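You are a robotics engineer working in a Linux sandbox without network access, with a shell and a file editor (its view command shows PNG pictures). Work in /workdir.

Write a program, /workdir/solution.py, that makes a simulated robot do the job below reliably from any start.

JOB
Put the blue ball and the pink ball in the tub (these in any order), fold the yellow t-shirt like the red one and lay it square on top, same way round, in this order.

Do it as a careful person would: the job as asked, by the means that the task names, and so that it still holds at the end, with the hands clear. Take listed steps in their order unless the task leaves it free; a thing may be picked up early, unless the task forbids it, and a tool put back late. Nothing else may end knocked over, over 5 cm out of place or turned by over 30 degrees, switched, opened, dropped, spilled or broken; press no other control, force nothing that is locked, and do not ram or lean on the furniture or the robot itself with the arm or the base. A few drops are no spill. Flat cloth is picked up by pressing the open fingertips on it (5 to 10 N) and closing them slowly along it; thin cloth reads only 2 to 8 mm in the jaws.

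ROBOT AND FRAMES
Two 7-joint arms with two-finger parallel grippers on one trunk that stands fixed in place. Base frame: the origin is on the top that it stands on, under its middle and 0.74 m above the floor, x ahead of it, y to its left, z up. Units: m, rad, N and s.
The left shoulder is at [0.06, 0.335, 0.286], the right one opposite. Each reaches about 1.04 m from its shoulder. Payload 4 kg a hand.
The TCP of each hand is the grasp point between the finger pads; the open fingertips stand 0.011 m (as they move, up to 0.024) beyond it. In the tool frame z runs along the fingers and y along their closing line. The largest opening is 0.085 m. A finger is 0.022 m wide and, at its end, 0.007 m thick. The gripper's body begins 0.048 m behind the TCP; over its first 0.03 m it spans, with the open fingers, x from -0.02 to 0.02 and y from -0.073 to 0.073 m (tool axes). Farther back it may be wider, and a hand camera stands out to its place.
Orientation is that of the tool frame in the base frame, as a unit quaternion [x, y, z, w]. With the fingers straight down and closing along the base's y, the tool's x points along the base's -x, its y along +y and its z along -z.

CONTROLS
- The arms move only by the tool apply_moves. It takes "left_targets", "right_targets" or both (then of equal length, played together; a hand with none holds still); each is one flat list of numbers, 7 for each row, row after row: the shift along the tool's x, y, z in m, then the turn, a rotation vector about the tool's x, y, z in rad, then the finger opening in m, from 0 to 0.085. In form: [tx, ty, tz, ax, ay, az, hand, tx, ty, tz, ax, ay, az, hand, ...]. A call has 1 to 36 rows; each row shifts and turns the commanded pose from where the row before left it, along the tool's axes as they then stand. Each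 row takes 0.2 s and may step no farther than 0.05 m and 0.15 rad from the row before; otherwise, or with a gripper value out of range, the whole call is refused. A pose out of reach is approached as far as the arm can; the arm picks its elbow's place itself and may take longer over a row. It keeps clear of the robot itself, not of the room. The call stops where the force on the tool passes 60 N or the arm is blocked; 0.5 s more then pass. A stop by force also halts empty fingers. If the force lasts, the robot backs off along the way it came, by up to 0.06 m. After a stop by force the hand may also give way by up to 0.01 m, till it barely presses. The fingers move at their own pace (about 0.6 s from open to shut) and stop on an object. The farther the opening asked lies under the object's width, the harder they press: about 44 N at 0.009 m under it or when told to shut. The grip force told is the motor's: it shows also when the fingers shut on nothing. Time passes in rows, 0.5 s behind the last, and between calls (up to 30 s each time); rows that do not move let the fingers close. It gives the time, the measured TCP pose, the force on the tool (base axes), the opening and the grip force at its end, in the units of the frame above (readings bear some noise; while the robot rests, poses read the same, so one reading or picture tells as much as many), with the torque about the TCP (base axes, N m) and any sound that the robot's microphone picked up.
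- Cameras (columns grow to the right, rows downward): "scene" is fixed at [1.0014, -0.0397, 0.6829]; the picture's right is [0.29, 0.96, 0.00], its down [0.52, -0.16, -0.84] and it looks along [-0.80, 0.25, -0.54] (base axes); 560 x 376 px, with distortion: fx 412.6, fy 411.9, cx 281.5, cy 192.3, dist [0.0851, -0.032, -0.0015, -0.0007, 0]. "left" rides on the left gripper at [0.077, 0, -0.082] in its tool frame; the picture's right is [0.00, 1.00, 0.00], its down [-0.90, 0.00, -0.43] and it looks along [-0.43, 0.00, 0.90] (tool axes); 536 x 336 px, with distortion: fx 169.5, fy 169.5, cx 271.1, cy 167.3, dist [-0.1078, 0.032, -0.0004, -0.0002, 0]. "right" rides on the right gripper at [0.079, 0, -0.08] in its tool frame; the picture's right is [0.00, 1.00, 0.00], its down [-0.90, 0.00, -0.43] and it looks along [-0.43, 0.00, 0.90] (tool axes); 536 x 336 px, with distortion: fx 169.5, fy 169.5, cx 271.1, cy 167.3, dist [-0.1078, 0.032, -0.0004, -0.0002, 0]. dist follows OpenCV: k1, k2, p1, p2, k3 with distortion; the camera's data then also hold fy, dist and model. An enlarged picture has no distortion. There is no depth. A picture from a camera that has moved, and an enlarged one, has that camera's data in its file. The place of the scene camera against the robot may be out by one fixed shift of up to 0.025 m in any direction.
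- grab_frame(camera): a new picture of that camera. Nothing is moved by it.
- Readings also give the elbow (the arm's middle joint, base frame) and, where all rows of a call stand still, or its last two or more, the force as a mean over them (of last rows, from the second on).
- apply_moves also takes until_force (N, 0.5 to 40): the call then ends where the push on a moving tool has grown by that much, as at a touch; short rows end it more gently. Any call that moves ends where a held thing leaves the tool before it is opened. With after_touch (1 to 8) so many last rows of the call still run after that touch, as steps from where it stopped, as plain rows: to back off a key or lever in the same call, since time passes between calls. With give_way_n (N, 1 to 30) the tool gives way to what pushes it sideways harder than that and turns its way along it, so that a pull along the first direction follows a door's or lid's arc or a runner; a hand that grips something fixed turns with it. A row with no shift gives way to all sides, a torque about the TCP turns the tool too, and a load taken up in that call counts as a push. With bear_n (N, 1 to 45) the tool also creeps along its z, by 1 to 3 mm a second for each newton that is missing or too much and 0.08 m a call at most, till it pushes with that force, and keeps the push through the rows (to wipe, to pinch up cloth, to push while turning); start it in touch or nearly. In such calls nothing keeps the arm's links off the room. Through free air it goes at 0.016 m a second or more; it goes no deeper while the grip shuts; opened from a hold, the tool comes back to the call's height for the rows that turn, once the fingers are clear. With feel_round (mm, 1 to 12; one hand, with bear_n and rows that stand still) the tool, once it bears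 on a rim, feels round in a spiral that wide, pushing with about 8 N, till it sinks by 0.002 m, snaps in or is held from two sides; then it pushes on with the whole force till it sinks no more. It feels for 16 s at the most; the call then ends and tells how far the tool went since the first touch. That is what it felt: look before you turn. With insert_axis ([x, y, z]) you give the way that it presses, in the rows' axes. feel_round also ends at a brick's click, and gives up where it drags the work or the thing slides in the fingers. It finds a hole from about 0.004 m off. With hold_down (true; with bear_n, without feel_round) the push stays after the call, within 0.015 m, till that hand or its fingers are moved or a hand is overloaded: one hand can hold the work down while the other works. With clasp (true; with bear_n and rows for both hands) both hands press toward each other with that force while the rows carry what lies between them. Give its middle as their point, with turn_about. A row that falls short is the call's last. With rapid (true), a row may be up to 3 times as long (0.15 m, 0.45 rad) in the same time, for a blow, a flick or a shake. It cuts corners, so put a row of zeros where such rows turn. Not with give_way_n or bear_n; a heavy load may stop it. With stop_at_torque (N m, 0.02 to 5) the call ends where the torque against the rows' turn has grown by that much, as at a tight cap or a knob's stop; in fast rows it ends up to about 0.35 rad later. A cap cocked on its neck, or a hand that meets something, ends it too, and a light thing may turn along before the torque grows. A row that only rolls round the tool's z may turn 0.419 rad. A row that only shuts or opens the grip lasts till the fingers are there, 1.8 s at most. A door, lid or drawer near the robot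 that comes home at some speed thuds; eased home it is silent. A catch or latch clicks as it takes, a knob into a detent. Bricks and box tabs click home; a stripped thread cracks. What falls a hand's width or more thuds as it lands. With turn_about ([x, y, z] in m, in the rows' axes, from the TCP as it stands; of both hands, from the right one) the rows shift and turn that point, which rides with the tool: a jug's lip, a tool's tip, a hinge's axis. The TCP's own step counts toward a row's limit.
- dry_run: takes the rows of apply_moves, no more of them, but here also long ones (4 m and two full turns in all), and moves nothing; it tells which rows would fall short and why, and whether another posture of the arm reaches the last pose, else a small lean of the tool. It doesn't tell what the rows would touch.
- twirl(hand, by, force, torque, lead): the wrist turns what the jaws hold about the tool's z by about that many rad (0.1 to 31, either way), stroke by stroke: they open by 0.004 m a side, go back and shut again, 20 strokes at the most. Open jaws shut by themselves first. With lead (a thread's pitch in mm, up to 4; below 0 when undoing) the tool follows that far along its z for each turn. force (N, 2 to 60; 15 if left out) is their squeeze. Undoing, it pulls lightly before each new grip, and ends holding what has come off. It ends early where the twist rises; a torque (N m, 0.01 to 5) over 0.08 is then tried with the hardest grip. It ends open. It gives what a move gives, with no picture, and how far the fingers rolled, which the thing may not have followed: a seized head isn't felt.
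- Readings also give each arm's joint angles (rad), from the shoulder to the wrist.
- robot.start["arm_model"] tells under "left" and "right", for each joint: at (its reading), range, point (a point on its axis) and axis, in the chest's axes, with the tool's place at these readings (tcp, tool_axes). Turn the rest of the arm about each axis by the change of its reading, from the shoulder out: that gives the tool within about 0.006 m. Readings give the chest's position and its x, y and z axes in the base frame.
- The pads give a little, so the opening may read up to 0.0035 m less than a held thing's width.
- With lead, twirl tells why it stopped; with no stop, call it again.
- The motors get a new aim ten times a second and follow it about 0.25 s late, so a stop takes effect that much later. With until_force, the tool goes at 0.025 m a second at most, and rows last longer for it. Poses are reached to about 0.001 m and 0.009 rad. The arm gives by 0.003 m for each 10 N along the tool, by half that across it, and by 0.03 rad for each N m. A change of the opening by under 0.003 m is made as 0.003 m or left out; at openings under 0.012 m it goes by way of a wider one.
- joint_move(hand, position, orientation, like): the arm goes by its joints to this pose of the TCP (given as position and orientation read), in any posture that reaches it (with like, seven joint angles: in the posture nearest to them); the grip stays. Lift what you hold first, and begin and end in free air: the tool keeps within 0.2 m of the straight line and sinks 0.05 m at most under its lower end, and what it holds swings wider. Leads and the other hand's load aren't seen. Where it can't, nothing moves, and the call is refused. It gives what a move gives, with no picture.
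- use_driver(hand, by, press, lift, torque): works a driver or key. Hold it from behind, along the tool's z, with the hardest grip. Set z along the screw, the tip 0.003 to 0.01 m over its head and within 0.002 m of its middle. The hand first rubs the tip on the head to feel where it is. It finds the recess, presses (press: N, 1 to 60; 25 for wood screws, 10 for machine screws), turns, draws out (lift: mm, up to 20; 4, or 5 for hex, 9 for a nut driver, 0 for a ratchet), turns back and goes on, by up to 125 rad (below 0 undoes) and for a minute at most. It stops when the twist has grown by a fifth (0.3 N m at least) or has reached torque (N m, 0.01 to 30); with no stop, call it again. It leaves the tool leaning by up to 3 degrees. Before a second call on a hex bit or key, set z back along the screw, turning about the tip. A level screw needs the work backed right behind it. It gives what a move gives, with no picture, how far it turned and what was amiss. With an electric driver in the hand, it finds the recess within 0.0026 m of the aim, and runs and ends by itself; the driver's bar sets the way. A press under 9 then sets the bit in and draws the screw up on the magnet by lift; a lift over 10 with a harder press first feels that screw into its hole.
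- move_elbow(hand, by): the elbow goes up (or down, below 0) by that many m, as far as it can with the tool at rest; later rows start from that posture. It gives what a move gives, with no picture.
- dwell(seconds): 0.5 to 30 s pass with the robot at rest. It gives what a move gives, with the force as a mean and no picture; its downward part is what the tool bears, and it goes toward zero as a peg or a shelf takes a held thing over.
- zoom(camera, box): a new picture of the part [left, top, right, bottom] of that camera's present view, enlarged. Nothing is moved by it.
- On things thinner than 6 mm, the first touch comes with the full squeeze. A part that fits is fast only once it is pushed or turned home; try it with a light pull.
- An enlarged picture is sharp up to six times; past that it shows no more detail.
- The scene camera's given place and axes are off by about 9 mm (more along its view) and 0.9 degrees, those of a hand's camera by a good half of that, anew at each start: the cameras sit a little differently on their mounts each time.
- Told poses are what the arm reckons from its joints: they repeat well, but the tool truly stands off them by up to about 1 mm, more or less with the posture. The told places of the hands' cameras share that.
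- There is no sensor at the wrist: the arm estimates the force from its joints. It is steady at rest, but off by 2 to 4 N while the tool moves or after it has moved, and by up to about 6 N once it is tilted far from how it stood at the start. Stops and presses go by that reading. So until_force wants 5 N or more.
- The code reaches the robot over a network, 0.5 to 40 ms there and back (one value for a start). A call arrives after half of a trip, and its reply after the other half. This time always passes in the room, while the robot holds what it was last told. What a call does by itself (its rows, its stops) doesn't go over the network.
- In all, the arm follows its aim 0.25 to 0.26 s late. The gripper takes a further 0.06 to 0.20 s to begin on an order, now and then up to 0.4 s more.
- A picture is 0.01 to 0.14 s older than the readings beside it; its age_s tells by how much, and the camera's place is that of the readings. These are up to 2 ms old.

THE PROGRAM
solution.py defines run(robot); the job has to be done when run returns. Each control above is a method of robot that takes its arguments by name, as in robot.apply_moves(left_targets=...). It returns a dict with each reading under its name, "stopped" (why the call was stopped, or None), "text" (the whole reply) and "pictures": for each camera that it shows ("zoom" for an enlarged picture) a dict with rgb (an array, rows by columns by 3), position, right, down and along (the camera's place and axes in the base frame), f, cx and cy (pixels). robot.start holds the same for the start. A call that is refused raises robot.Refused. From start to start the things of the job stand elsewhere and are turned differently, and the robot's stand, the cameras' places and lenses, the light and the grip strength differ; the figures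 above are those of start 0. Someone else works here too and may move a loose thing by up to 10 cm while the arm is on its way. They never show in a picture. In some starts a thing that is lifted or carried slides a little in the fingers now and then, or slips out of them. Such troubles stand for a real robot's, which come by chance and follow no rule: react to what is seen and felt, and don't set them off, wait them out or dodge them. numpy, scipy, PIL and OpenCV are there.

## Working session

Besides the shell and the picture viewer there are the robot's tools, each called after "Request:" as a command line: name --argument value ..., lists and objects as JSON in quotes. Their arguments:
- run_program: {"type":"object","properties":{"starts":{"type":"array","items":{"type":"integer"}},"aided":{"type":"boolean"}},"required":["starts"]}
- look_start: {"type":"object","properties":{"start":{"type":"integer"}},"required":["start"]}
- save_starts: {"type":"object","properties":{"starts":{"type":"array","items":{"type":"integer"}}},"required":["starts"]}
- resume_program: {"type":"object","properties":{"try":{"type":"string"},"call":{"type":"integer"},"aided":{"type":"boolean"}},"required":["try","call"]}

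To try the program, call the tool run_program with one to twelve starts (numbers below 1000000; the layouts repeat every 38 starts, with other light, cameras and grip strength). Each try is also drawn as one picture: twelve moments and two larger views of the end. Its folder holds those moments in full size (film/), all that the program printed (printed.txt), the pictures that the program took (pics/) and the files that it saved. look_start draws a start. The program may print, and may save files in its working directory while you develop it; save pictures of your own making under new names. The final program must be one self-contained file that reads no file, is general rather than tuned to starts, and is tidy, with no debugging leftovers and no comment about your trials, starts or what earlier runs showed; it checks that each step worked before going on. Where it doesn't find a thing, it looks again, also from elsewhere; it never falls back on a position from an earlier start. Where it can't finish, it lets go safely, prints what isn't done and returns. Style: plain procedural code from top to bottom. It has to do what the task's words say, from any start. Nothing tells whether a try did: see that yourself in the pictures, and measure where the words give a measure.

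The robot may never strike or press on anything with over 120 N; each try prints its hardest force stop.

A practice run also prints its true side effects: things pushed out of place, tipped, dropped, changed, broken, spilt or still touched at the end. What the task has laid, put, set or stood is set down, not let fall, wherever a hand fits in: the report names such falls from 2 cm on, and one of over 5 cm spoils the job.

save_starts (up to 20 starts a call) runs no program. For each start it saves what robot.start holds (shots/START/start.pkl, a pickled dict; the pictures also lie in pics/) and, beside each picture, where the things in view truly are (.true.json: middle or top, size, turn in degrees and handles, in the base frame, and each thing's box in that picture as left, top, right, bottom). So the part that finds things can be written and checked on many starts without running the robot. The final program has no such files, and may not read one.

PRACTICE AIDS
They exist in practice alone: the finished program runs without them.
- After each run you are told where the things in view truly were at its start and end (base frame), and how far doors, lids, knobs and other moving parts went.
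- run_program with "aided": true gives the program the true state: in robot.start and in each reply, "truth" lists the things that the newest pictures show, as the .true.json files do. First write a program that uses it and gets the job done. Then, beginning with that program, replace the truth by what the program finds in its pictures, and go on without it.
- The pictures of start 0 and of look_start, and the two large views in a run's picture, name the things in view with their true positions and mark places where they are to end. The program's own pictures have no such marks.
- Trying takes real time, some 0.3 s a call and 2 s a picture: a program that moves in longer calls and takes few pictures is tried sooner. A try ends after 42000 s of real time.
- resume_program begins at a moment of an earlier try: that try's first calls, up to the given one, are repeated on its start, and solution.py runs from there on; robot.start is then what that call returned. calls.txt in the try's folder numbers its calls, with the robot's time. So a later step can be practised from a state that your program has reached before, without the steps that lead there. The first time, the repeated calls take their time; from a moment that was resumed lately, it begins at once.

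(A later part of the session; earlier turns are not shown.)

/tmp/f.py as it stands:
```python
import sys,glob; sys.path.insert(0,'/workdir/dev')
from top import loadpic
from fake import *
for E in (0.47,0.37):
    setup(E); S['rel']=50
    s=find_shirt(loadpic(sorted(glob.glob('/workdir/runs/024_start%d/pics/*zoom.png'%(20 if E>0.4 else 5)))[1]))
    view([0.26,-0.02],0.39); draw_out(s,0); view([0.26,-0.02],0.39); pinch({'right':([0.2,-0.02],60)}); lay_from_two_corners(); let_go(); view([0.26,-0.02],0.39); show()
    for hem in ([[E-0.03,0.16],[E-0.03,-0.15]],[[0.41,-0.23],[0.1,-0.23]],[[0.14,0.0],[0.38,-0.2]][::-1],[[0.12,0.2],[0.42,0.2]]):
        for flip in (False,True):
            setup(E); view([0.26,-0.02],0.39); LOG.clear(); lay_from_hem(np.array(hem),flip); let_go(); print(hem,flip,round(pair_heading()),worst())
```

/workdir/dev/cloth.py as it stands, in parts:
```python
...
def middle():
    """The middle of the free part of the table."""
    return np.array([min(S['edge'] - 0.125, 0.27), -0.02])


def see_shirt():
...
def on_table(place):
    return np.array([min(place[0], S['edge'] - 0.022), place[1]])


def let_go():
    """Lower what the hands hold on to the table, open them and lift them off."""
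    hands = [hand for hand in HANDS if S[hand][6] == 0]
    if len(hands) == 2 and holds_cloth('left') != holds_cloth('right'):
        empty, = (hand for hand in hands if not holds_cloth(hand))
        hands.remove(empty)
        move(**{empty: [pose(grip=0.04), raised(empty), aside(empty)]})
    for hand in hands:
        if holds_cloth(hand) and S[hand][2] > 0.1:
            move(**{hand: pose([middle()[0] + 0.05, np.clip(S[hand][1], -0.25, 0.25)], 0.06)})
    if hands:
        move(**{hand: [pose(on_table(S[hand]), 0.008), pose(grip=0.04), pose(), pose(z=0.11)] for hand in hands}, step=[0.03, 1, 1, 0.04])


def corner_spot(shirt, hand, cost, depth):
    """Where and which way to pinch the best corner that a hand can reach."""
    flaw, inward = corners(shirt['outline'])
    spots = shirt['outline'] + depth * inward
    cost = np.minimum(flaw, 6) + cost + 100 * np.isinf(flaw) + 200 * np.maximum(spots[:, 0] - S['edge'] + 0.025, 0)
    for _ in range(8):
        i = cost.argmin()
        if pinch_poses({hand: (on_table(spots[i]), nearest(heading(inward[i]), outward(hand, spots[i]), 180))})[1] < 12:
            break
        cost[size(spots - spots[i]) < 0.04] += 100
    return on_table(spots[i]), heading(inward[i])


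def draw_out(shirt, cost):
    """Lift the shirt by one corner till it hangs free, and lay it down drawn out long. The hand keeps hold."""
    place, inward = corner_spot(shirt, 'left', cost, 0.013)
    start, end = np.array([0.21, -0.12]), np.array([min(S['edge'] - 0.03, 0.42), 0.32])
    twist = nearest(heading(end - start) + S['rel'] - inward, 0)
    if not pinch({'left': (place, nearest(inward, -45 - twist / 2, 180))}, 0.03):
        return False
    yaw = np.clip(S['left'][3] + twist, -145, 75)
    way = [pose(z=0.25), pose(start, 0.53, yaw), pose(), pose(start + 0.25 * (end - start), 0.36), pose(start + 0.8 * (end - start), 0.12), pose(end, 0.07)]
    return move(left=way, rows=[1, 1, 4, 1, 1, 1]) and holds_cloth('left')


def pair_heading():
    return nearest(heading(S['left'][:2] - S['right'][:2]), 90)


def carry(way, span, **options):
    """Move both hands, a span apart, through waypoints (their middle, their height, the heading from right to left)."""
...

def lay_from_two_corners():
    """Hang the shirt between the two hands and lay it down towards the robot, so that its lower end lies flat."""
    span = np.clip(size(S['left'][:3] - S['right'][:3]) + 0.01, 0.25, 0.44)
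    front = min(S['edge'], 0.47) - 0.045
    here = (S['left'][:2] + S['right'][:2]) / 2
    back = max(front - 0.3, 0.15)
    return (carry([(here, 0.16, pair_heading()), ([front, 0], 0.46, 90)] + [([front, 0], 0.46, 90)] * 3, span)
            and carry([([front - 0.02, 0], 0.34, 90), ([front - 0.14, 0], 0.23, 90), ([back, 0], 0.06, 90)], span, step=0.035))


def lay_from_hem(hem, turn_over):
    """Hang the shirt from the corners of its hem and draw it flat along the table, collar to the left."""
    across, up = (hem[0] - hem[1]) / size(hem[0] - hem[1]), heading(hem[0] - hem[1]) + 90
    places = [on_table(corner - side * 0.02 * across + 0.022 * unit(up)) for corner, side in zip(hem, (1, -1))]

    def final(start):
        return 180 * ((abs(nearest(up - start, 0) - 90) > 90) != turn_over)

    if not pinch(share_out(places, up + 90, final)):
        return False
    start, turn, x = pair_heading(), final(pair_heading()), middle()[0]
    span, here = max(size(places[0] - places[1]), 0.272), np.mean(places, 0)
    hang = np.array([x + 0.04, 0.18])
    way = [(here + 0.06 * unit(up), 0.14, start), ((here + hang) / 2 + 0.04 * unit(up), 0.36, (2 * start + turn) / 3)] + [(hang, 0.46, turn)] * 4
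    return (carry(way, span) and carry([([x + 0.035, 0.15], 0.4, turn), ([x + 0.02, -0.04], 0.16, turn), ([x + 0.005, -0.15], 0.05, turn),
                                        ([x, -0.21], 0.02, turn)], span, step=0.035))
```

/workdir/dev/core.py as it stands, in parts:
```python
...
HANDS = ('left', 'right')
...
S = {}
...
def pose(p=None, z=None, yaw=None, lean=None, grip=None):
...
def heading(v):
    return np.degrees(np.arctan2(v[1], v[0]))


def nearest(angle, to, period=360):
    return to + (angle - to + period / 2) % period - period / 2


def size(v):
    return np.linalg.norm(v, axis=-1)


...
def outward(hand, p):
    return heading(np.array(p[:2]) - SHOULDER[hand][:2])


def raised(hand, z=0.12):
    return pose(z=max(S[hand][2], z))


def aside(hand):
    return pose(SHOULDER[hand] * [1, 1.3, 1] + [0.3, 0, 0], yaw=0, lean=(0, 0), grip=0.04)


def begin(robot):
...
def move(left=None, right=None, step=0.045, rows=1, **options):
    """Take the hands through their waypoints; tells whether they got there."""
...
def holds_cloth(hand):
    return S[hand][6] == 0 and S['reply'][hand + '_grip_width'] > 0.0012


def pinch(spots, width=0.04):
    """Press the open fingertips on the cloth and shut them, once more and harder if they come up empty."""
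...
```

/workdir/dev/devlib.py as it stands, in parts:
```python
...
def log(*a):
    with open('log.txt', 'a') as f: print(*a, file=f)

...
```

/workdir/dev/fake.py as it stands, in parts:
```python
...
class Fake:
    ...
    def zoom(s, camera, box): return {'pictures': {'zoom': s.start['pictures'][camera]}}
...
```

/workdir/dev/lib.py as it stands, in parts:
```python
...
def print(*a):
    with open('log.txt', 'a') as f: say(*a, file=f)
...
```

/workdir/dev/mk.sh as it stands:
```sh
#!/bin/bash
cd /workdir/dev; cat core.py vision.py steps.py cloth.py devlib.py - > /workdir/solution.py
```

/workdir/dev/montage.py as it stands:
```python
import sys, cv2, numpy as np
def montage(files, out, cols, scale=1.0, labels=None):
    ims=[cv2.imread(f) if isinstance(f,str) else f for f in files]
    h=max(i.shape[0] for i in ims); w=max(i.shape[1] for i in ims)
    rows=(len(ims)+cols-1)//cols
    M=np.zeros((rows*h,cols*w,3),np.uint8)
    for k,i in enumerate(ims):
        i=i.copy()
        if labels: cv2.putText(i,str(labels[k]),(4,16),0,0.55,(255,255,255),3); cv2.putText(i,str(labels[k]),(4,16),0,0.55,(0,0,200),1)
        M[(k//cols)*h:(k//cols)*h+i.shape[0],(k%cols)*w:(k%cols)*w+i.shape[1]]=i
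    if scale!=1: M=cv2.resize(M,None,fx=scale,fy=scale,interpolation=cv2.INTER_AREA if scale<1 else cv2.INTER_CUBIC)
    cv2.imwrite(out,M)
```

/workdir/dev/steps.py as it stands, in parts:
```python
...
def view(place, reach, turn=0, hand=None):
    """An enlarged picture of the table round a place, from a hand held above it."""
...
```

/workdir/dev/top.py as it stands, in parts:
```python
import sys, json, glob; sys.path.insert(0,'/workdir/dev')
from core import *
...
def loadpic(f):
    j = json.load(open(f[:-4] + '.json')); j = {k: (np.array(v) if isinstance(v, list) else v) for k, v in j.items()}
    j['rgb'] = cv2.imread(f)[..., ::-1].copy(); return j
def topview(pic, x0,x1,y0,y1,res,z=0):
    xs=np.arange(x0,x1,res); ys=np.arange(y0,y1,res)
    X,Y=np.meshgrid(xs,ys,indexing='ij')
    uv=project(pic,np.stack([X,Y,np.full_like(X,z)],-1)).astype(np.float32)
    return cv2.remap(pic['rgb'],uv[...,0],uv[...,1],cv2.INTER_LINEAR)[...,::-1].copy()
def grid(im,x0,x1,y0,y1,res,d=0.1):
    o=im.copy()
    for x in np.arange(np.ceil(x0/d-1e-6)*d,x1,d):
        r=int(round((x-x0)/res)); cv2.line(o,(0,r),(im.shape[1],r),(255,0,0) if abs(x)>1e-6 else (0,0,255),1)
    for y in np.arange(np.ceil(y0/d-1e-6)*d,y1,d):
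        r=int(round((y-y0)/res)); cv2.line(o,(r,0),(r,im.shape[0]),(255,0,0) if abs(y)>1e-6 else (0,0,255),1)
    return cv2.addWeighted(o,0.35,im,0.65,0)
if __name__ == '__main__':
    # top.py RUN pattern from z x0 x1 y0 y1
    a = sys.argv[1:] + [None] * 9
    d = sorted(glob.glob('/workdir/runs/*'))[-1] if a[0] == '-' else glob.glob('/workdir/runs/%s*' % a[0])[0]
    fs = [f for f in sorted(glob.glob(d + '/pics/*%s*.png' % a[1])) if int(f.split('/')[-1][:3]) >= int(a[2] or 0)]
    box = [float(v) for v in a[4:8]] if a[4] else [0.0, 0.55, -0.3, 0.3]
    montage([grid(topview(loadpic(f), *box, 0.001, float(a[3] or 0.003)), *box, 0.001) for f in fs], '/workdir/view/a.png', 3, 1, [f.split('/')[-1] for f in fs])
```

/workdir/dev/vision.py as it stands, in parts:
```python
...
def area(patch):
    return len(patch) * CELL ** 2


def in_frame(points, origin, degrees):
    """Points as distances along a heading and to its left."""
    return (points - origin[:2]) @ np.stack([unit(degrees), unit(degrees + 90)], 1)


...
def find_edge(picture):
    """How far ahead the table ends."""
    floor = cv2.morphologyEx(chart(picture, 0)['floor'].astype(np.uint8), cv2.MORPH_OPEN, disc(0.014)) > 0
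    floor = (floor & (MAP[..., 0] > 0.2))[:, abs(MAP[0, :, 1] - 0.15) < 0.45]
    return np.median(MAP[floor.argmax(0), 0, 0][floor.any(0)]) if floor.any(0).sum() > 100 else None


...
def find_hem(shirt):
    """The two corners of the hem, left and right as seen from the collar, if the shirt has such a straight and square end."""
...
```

```bash
cd /workdir/dev; rm /workdir/view/a.png; cat > states.py <<'E'
"""states.py RUNPREFIX [from] [to] [cols] [res]: top views of the shirt looks (right camera zooms), with true corners"""
import sys,glob,re,os; sys.path.insert(0,'/workdir/dev')
from top import *
def looks(d):
    fs=sorted(glob.glob(d+'/pics/*zoom.png')); out=[]
    for f in fs:
        n=int(os.path.basename(f)[:3])
        if os.path.exists(d+'/pics/%03d_right.png'%(n-1)): out.append(f)
    return out
if __name__=='__main__':
    a=sys.argv[1:]+[None]*5; ims=[];L=[]; box=(0.0,0.52,-0.33,0.33); r=float(a[4] or 0.0016)
    for d in sorted(glob.glob('/workdir/runs/%s*'%a[0])):
        t=open(d+'/log.txt').read(); C=[eval(m) for m in re.findall(r'SHIRT \[.*?\] (\[\[.*?\]\])',t)]; fs=looks(d); C=[None]*(len(fs)-len(C))+C
        for f,c4 in list(zip(fs,C))[int(a[1] or 0):int(a[2] or 99)]:
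            im=grid(topview(loadpic(f),*box,r,0.006),*box,r)
            for n,c in zip('12BA',c4 or []): cv2.putText(im,n,(int((c[1]-box[2])/r)-5,int((c[0]-box[0])/r)+5),0,0.5,(0,0,255),2)
            ims.append(im); L.append(d.split('start')[1]+' '+os.path.basename(f)[:3]+' '+''.join(re.findall(r'VARIANT (\d)',t)))
    montage(ims,'/workdir/view/a.png',int(a[3] or 4),1,L)
E
python3 states.py 026 -1; grep -h -E "HEM|SHORT" /workdir/runs/026*/log.txt; cut -c1-150 /workdir/runs/026_start3/log.txt
```

```text
HEM 0.86 [[0.388, 0.134], [0.186, -0.078]]
HEM 0.78 [[0.452, 0.368], [0.414, 0.106]]
HEM 1 None
HEM 0.61 [[0.24, 0.158], [0.436, 0.408]]
HEM 0.6 [[0.24, -0.092], [0.254, 0.214]]
HEM 0.45 [[0.236, 0.098], [0.448, 0.376]]
HEM 0.88 [[0.4, 0.156], [0.182, -0.05]]
HEM 0.91 [[0.396, 0.204], [0.178, -0.066]]
[t=7.5 n=34 real -0s strain 0.000@0] 
     R [0.197, -0.02, 0.366] yaw 0 lean [8.0, 0.0] err [0.0, -0.0, -0.0] w=0.0853 F=[1.5, -1.7, 0.1] q7=-73 elb [0.0, -0.0, 0.0]
VARIANT 1
[t=8.8 n=3 real 2s strain 0.000@0] 
     R [0.208, -0.02, 0.366] yaw 0 lean [8.0, 0.0] err [0.0, -0.0, -1.0] w=0.0853 F=[0.6, 0.1, 1.0] q7=-71 elb [0.0, -0.0, -0.0]
SHIRT [0.245, -0.002, 0.029] [[0.32, 0.009, 0.002], [0.293, 0.024, 0.001], [0.186, -0.021, 0.001], [0.343, 0.042, 0.002]] neck [0.306, -0.038, 0.036] 
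[t=17.5 n=36 real 7s strain 0.000@0] 
     L [0.346, 0.052, 0.105] yaw 29 lean [0.0, 0.0] err [-1.0, -0.0, -1.0] w=0.0313 F=[1.4, 0.2, 0.0] q7=95 elb [0.07, 0.06, -0.01]
     R [0.356, -0.424, 0.288] yaw 0 lean [0.0, 0.0] err [1.0, 1.0, 0.0] w=0.0412 F=[0.8, 0.6, -0.1] q7=-8 elb [-0.02, -0.13, -0.02]
   ELBOW right 0.14 0.14 -> [0.07 0.07] 1.3 s
[t=20.7 n=7 real 18s strain 0.000@0] 
     L [0.35, 0.031, 0.0] yaw 24 lean [0.0, 0.0] err [-1.0, -0.0, 1.0] w=0.0029 F=[0.8, -0.5, 4.9] q7=101 elb [0.07, 0.06, -0.01]
     R [0.36, -0.436, 0.286] yaw 0 lean [0.0, 0.0] err [1.0, 2.0, 0.0] w=0.0412 F=[1.2, 0.5, 0.9] q7=6 elb [-0.02, -0.07, -0.01]
[t=29.8 n=36 real 157s strain 0.000@2] 
     L [0.335, 0.141, 0.21] yaw -66 lean [0.0, -0.0] err [-0.0, -1.0, -0.0] w=0.0029 F=[0.4, -0.1, 1.8] q7=-6 elb [0.08, 0.09, -0.02]
   ELBOW left 0.12 0.17 -> [0.07 0.1 ] 1.5 s
[t=33.1 n=6 real 70s strain 0.000@0] 
     L [0.42, 0.32, 0.07] yaw -66 lean [0.0, -0.0] err [-1.0, -1.0, -1.0] w=0.0029 F=[0.2, -1.8, -0.1] q7=-35 elb [0.01, 0.1, -0.02]
OUT True
[t=36.4 n=12 real 70s strain 0.000@0] 
     R [0.208, -0.02, 0.366] yaw 0 lean [8.0, 0.0] err [0.0, 2.0, -0.0] w=0.0853 F=[0.5, -0.8, -0.1] q7=-72 elb [0.0, 0.0, -0.0]
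SHIRT [0.312, 0.122, 0.02] [[0.235, 0.074, 0.038], [0.229, -0.072, 0.002], [0.278, -0.053, 0.001], [0.417, 0.324, 0.063]] neck [0.312, 0.157, 0.002] o
HEM 0.61 [[0.24, 0.158], [0.436, 0.408]]
```

View /workdir/view/a.png

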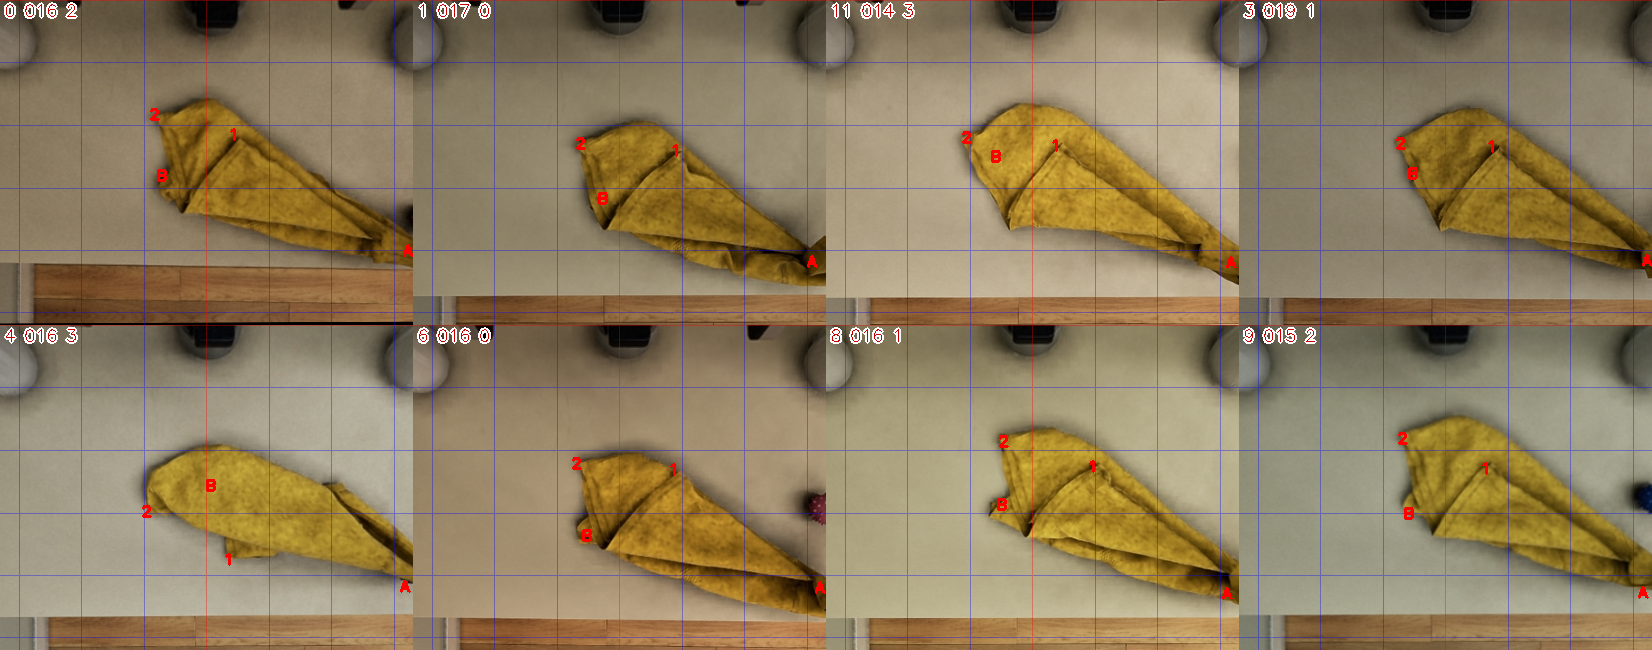

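```bash
cd /workdir/dev; python3 - <<'E'
s=open('cloth.py').read()
s=s.replace("S['rel']","50")
a=s.index('def lay_from_two_corners'); b=s.index('def lay_from_hem')
s=s[:a]+'''def lay_from_two_corners():
    """Stretch the shirt between the two hands and lay it down towards the robot, so that its lower end lies flat."""
    span = np.clip(size(S['left'][:3] - S['right'][:3]) - 0.01, 0.22, 0.42)
    front, here = min(S['edge'], 0.47) - 0.045, (S['left'][:2] + S['right'][:2]) / 2
    if not carry([(here, 0.16, pair_heading()), ([front, 0], 0.44, 90)], span):
        return False
    carry([([front, 0], 0.44, 90)], 0.5, until_force=7)
    span = size(S['left'][:3] - S['right'][:3]) - 0.015
    log('SPAN', round(span, 3)) #DEV
    return carry([([front - 0.02, 0], 0.33, 90), ([front - 0.14, 0], 0.22, 90), ([max(front - 0.29, 0.15), 0], 0.05, 90)], span, step=0.035)


def shake_out(shirt, cost):
    """Give the right hand another corner beside the one in the left, and lay the shirt down between them."""
    place, inward = corner_spot(shirt, 'right', cost, 0.016)
    done = pinch({'right': (place, nearest(inward, outward('right', place), 180))}, 0.035) and lay_from_two_corners()
    S['ends'] = [S[hand][:2] for hand in HANDS]
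    let_go(['right'] if done else HANDS)
    return done


'''+s[b:]
a=s.index('def let_go'); b=s.index('def corner_spot')
s=s[:a]+'''def let_go(hands=HANDS):
    """Lower what the hands hold on to the table, open them and lift them off."""
    empty = [hand for hand in hands if S[hand][6] == 0 and not holds_cloth(hand)]
    if empty:
        move(**{hand: [raised(hand), aside(hand)] for hand in empty})
    hands = [hand for hand in hands if holds_cloth(hand)]
    if any(S[hand][2] > 0.1 for hand in hands):
        shift = middle() - np.mean([S[hand][:2] for hand in hands], 0)
        move(**{hand: pose(S[hand][:2] + shift, 0.06) for hand in hands})
    if hands:
        move(**{hand: [pose(on_table(S[hand]), 0.008), pose(grip=0.04), pose(), pose(z=0.11)] for hand in hands}, step=[0.03, 1, 1, 0.04])


'''+s[b:]
s+='''

def spread_shirt():
    """Work the shirt flat, front up, from whatever state it is in."""
    stage, hem_lays = 0, 0
    for _ in range(S.get('most', 24)):
        shirt = see_shirt()
        if shirt is None:
            break
        hem, outline = find_hem(shirt), shirt['outline']
        if hem is not None and hem_lays >= 1: return True #DEV
        if hem is not None and hem_lays < 3:
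            if holds_cloth('left'):
                let_go()
            stage, hem_lays = 0, hem_lays + 1
            lay_from_hem(hem, area(shirt['print']) < 0.0005)
            let_go()
        elif stage == 0 or not holds_cloth('left'):
            let_go()
            stage, hem_lays = 1, 0
            draw_out(shirt, 0)
        elif stage == 1:
            stage = 2
            shake_out(shirt, -100 * size(outline - S['left'][:2]))
        else:
            stage = 0
            shake_out(shirt, -100 * abs(in_frame(outline, S['ends'][0], heading(S['ends'][1] - S['ends'][0]))[:, 1]))
    let_go()
    return False
'''
open('cloth.py','w').write(s)
E
./mk.sh <<'E'
def run(robot):
    begin(robot)
    S['edge'] = 0.47; view([0.26, -0.02], 0.39); S['edge'] = find_edge(S['wide']); S['most'] = 5
    print(spread_shirt())
E
python3 /tmp/f.py | grep -v "strain 0.00" | cut -c1-170 | grep -E "strain|0\.0[1-9]|0\.[1-9][0-9]*, [0-9]+\)|Error"
```

```text
(no output)
```

Request:
run_program --starts '[1,8,26,12]' --aided true

```text
start 1: the program ran to its end; ended at 110 s after 43 calls; force stops 0; side effects: none; picture: runs/027_start1/film.png
truly, at the start (base frame, m): blue ball middle [0.381, 0.568, 0.024], turned 170.0 degrees; tub top [0.317, 0.729, 0.004], turned 67.0 degrees; pink ball middle [0.405, 0.388, 0.024], turned -47.0 degrees; yellow t-shirt middle [0.231, -0.059, 0.029], its own corners (two of the hem, then the upper outer ends) [[0.301, -0.031, 0.002], [0.271, -0.023, 0.001], [0.178, -0.091, 0.001], [0.315, 0.007, 0.002]], the middle of its top edge [0.298, -0.08, 0.036], 22% lying open; tub middle [0.317, 0.729, 0.015], turned 67.0 degrees; folded red t-shirt middle [0.082, 0.63, 0.031], turned 117.0 degrees; folded green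 t-shirt middle [0.075, 0.625, 0.01], turned 115.0 degrees
truly, at the end (base frame, m): blue ball middle [0.381, 0.568, 0.024], turned 170.0 degrees; tub top [0.317, 0.729, 0.004], turned 67.0 degrees; pink ball middle [0.405, 0.388, 0.024], turned -47.0 degrees; yellow t-shirt middle [0.28, -0.034, 0.006], its own corners (two of the hem, then the upper outer ends) [[0.113, -0.199, 0.016], [0.424, -0.207, 0.023], [0.485, 0.071, -0.026], [0.138, 0.102, 0.018]], the middle of its top edge [0.277, 0.154, 0.005], 79% lying open; tub middle [0.317, 0.729, 0.015], turned 67.0 degrees; folded red t-shirt middle [0.082, 0.63, 0.031], turned 117.0 degrees
True

start 8: the program ran to its end; ended at 111 s after 42 calls; force stops 0; side effects: none; picture: runs/027_start8/film.png
truly, at the start (base frame, m): blue ball middle [0.395, 0.614, 0.024], turned 82.0 degrees; tub top [0.332, 0.747, 0.004], turned 85.0 degrees; pink ball middle [0.411, 0.338, 0.024], turned -4.0 degrees; yellow t-shirt middle [0.295, -0.08, 0.029], its own corners (two of the hem, then the upper outer ends) [[0.36, -0.042, 0.002], [0.329, -0.038, 0.001], [0.247, -0.12, 0.001], [0.368, -0.002, 0.002]], the middle of its top edge [0.364, -0.091, 0.036], 22% lying open; folded red t-shirt middle [0.196, 0.532, 0.031], turned 83.0 degrees; folded green t-shirt middle [0.186, 0.536, 0.01], turned 80.0 degrees; tub middle [0.332, 0.747, 0.015], turned 85.0 degrees
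truly, at the end (base frame, m): blue ball middle [0.395, 0.614, 0.024], turned 82.0 degrees; tub top [0.332, 0.747, 0.004], turned 85.0 degrees; pink ball middle [0.411, 0.338, 0.024], turned -4.0 degrees; yellow t-shirt middle [0.28, -0.034, 0.007], its own corners (two of the hem, then the upper outer ends) [[0.104, -0.178, 0.006], [0.422, -0.207, 0.006], [0.478, 0.058, -0.033], [0.135, 0.104, 0.02]], the middle of its top edge [0.28, 0.151, 0.005], 75% lying open; folded red t-shirt middle [0.196, 0.532, 0.031], turned 83.0 degrees; folded green t-shirt middle [0.186, 0.536, 0.01], turned 80.0 degrees; tub middle [0.332, 0.747, 0.015], turned 85.0 degrees
True

start 26: the program ran to its end; ended at 110 s after 46 calls; force stops 0; side effects: none; picture: runs/027_start26/film.png
truly, at the start (base frame, m): blue ball middle [0.277, 0.557, 0.024], turned 82.0 degrees; tub top [0.322, 0.696, 0.004], turned 98.0 degrees; pink ball middle [0.216, 0.289, 0.024], turned -51.0 degrees; yellow t-shirt middle [0.274, -0.092, 0.029], its own corners (two of the hem, then the upper outer ends) [[0.347, -0.071, 0.002], [0.317, -0.06, 0.001], [0.218, -0.118, 0.001], [0.364, -0.034, 0.002]], the middle of its top edge [0.339, -0.119, 0.036], 22% lying open; folded red t-shirt middle [0.05, 0.583, 0.031], turned 68.0 degrees; folded green t-shirt middle [0.04, 0.579, 0.01], turned 66.0 degrees; tub middle [0.322, 0.696, 0.015], turned 98.0 degrees
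truly, at the end (base frame, m): blue ball middle [0.277, 0.557, 0.024], turned 82.0 degrees; tub top [0.322, 0.696, 0.004], turned 98.0 degrees; pink ball middle [0.216, 0.289, 0.024], turned -51.0 degrees; yellow t-shirt middle [0.283, -0.028, 0.001], its own corners (two of the hem, then the upper outer ends) [[0.108, -0.194, 0.013], [0.407, -0.211, 0.01], [0.424, 0.06, -0.103], [0.136, 0.104, 0.013]], the middle of its top edge [0.295, 0.157, 0.006], 75% lying open; tub middle [0.322, 0.696, 0.015], turned 98.0 degrees; folded red t-shirt middle [0.05, 0.583, 0.031], turned 68.0 degrees
True

start 12: the program ran to its end; ended at 110 s after 41 calls; force stops 0; side effects: none; picture: runs/027_start12/film.png
truly, at the start (base frame, m): blue ball middle [0.373, 0.54, 0.024], turned -11.0 degrees; tub top [0.343, 0.723, 0.004], turned 81.0 degrees; pink ball middle [0.353, 0.329, 0.024], turned 6.0 degrees; yellow t-shirt middle [0.224, -0.027, 0.029], its own corners (two of the hem, then the upper outer ends) [[0.294, 0.001, 0.002], [0.264, 0.009, 0.001], [0.171, -0.059, 0.001], [0.308, 0.04, 0.002]], the middle of its top edge [0.291, -0.048, 0.036], 23% lying open; tub middle [0.343, 0.723, 0.015], turned 81.0 degrees; folded red t-shirt middle [0.094, 0.6, 0.031], turned 109.0 degrees; folded green t-shirt middle [0.085, 0.59, 0.01], turned 107.0 degrees
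truly, at the end (base frame, m): blue ball middle [0.373, 0.54, 0.024], turned -11.0 degrees; tub top [0.343, 0.723, 0.004], turned 81.0 degrees; pink ball middle [0.353, 0.329, 0.024], turned 6.0 degrees; yellow t-shirt middle [0.281, -0.04, 0.006], its own corners (two of the hem, then the upper outer ends) [[0.114, -0.185, 0.017], [0.423, -0.198, 0.009], [0.489, 0.054, -0.048], [0.123, 0.087, 0.015]], the middle of its top edge [0.286, 0.148, 0.002], 79% lying open; tub middle [0.343, 0.723, 0.015], turned 81.0 degrees; folded red t-shirt middle [0.094, 0.6, 0.031], turned 109.0 degrees; folded green t-shirt middle [0.085, 0.59, 0.01], turned 107.0 degrees
True
```

```bash
cd /workdir/dev; rm /workdir/view/a.png; python3 states.py 027 3 9 4; grep -h -E "HEM|SHORT|SPAN" /workdir/runs/027*/log.txt | tr '\n' ';' | sed 's/\[\[[^;]*//g'
```

```text
HEM 1 None;HEM 1 None;SPAN 0.483;HEM 0.36 ;SPAN 0.48;HEM 0.11 ;HEM 0.09 ;HEM 1 None;HEM 1 None;SPAN 0.483;HEM 0.38 ;SPAN 0.483;HEM 0.07 ;HEM 0.07 ;HEM 1 None;HEM 1 None;SPAN 0.484;HEM 0.47 ;   SHORT;SPAN 0.481;HEM 0.07 ;HEM 0.06 ;HEM 1 None;HEM 1 None;SPAN 0.485;HEM 0.39 ;   SHORT;SPAN 0.469;HEM 0.06 ;HEM 0.1 ;
```

View /workdir/view/a.png

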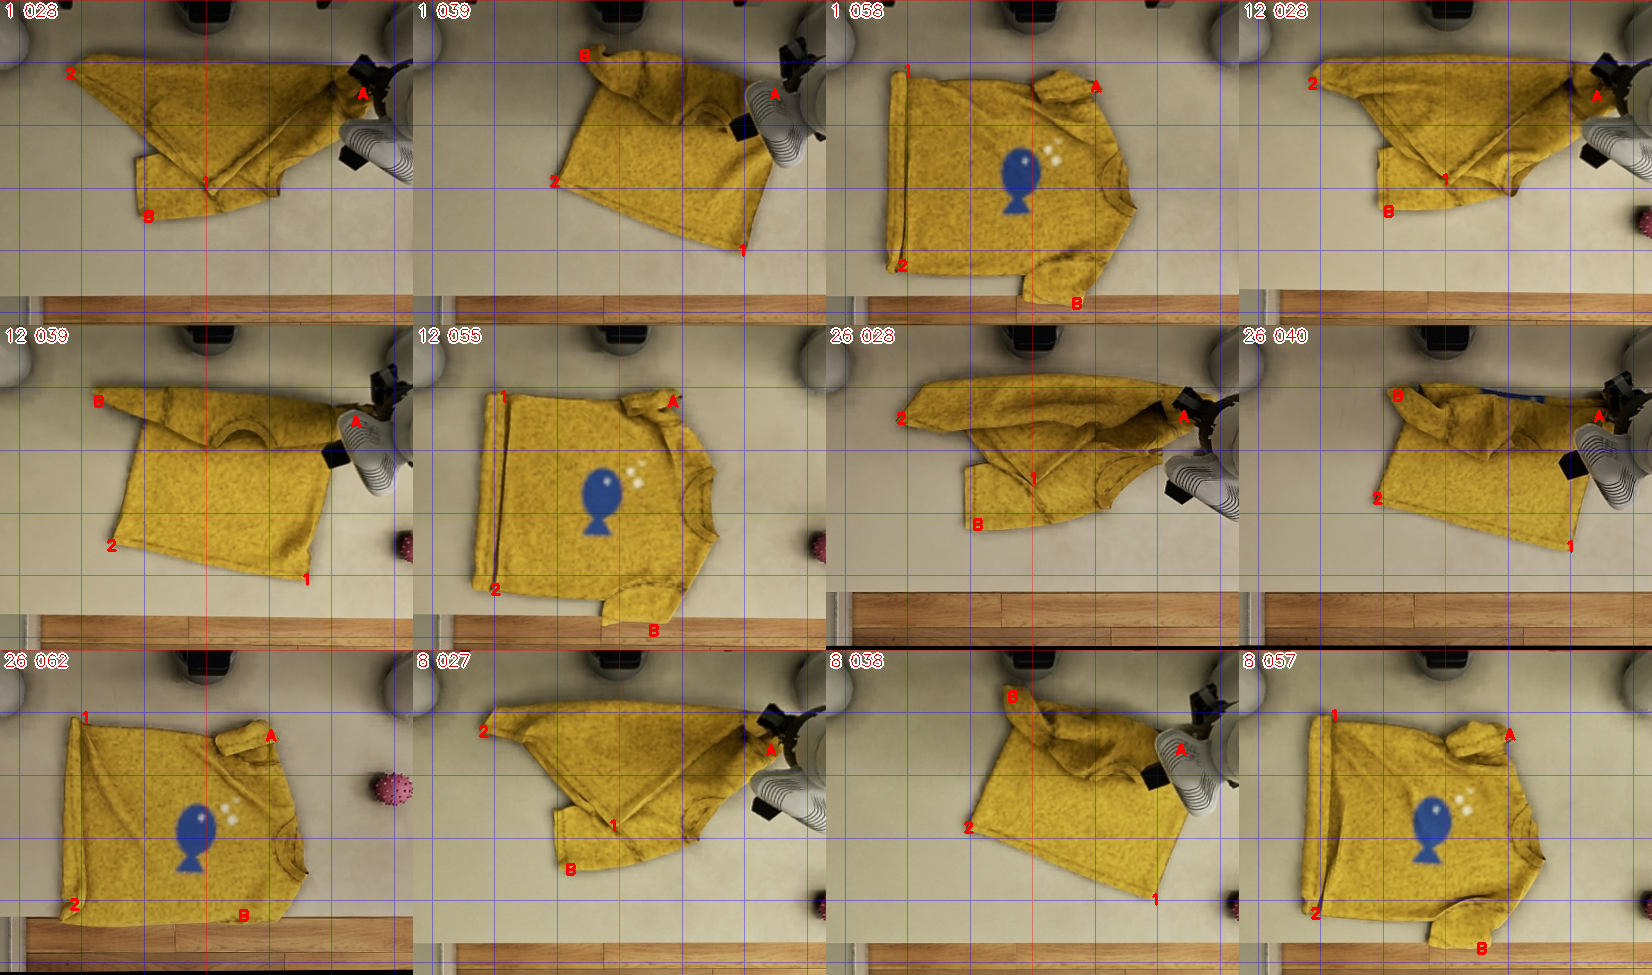

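```bash
cd /workdir/runs; grep -B5 SHORT 027_start26/log.txt 027_start12/log.txt -h | cut -c1-260; grep -B3 -A3 SPAN 027_start8/log.txt | cut -c1-130 | tail -7
```

```text
     R [0.387, -0.182, 0.44] yaw -68 lean [0.0, 0.0] err [1.0, -1.0, 1.0] w=0.0027 F=[-1.1, 1.3, -0.5] q7=-89 elb [-0.01, 0.01, -0.0]
[t=63.1 n=2 real 30s strain 0.000@2] stopped in row 2 (right hand): the force on the tool changed by as much as was asked; the commanded pose now lies on the row's line, as far along as the tool got
     L [0.387, 0.25, 0.44] yaw -59 lean [-4.0, 5.0] err [0.0, -3.0, -0.0] w=0.0027 F=[0.0, -4.4, -0.8] q7=-29 elb [0.03, 0.06, -0.01]
     R [0.387, -0.25, 0.44] yaw -68 lean [0.0, 0.0] err [-0.0, 2.0, -1.0] w=0.0027 F=[-2.3, 7.2, -3.7] q7=-80 elb [-0.0, 0.01, 0.0]
    ["stopped in row 2 (right hand): the force on the tool changed by as much as was asked; the commanded pose now lies on the row's line, as far along as the tool got"]
   SHORT
     R [0.425, -0.25, 0.44] yaw -66 lean [0.0, 0.0] err [-0.0, 8.0, -1.0] w=0.0032 F=[-0.2, 5.8, 0.8] q7=-75 elb [-0.01, 0.02, -0.
    ["stopped in row 2 (left hand): the force on the tool changed by as much as was asked; the commanded pose now lies on the row'
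   SHORT
SPAN 0.469
[t=67.4 n=16 real 47s strain 0.000@10] 
     L [0.15, 0.235, 0.05] yaw -62 lean [-17.0, 16.0] err [1.0, 7.0, 1.0] w=0.0024 F=[-0.3, -4.5, 1.3] q7=8 elb [0.07, 0.06, -0.01
     R [0.15, -0.235, 0.05] yaw -66 lean [-16.0, -17.0] err [1.0, -4.0, 2.0] w=0.0032 F=[0.4, 4.9, -0.4] q7=-108 elb [-0.01, 0.0, 
```

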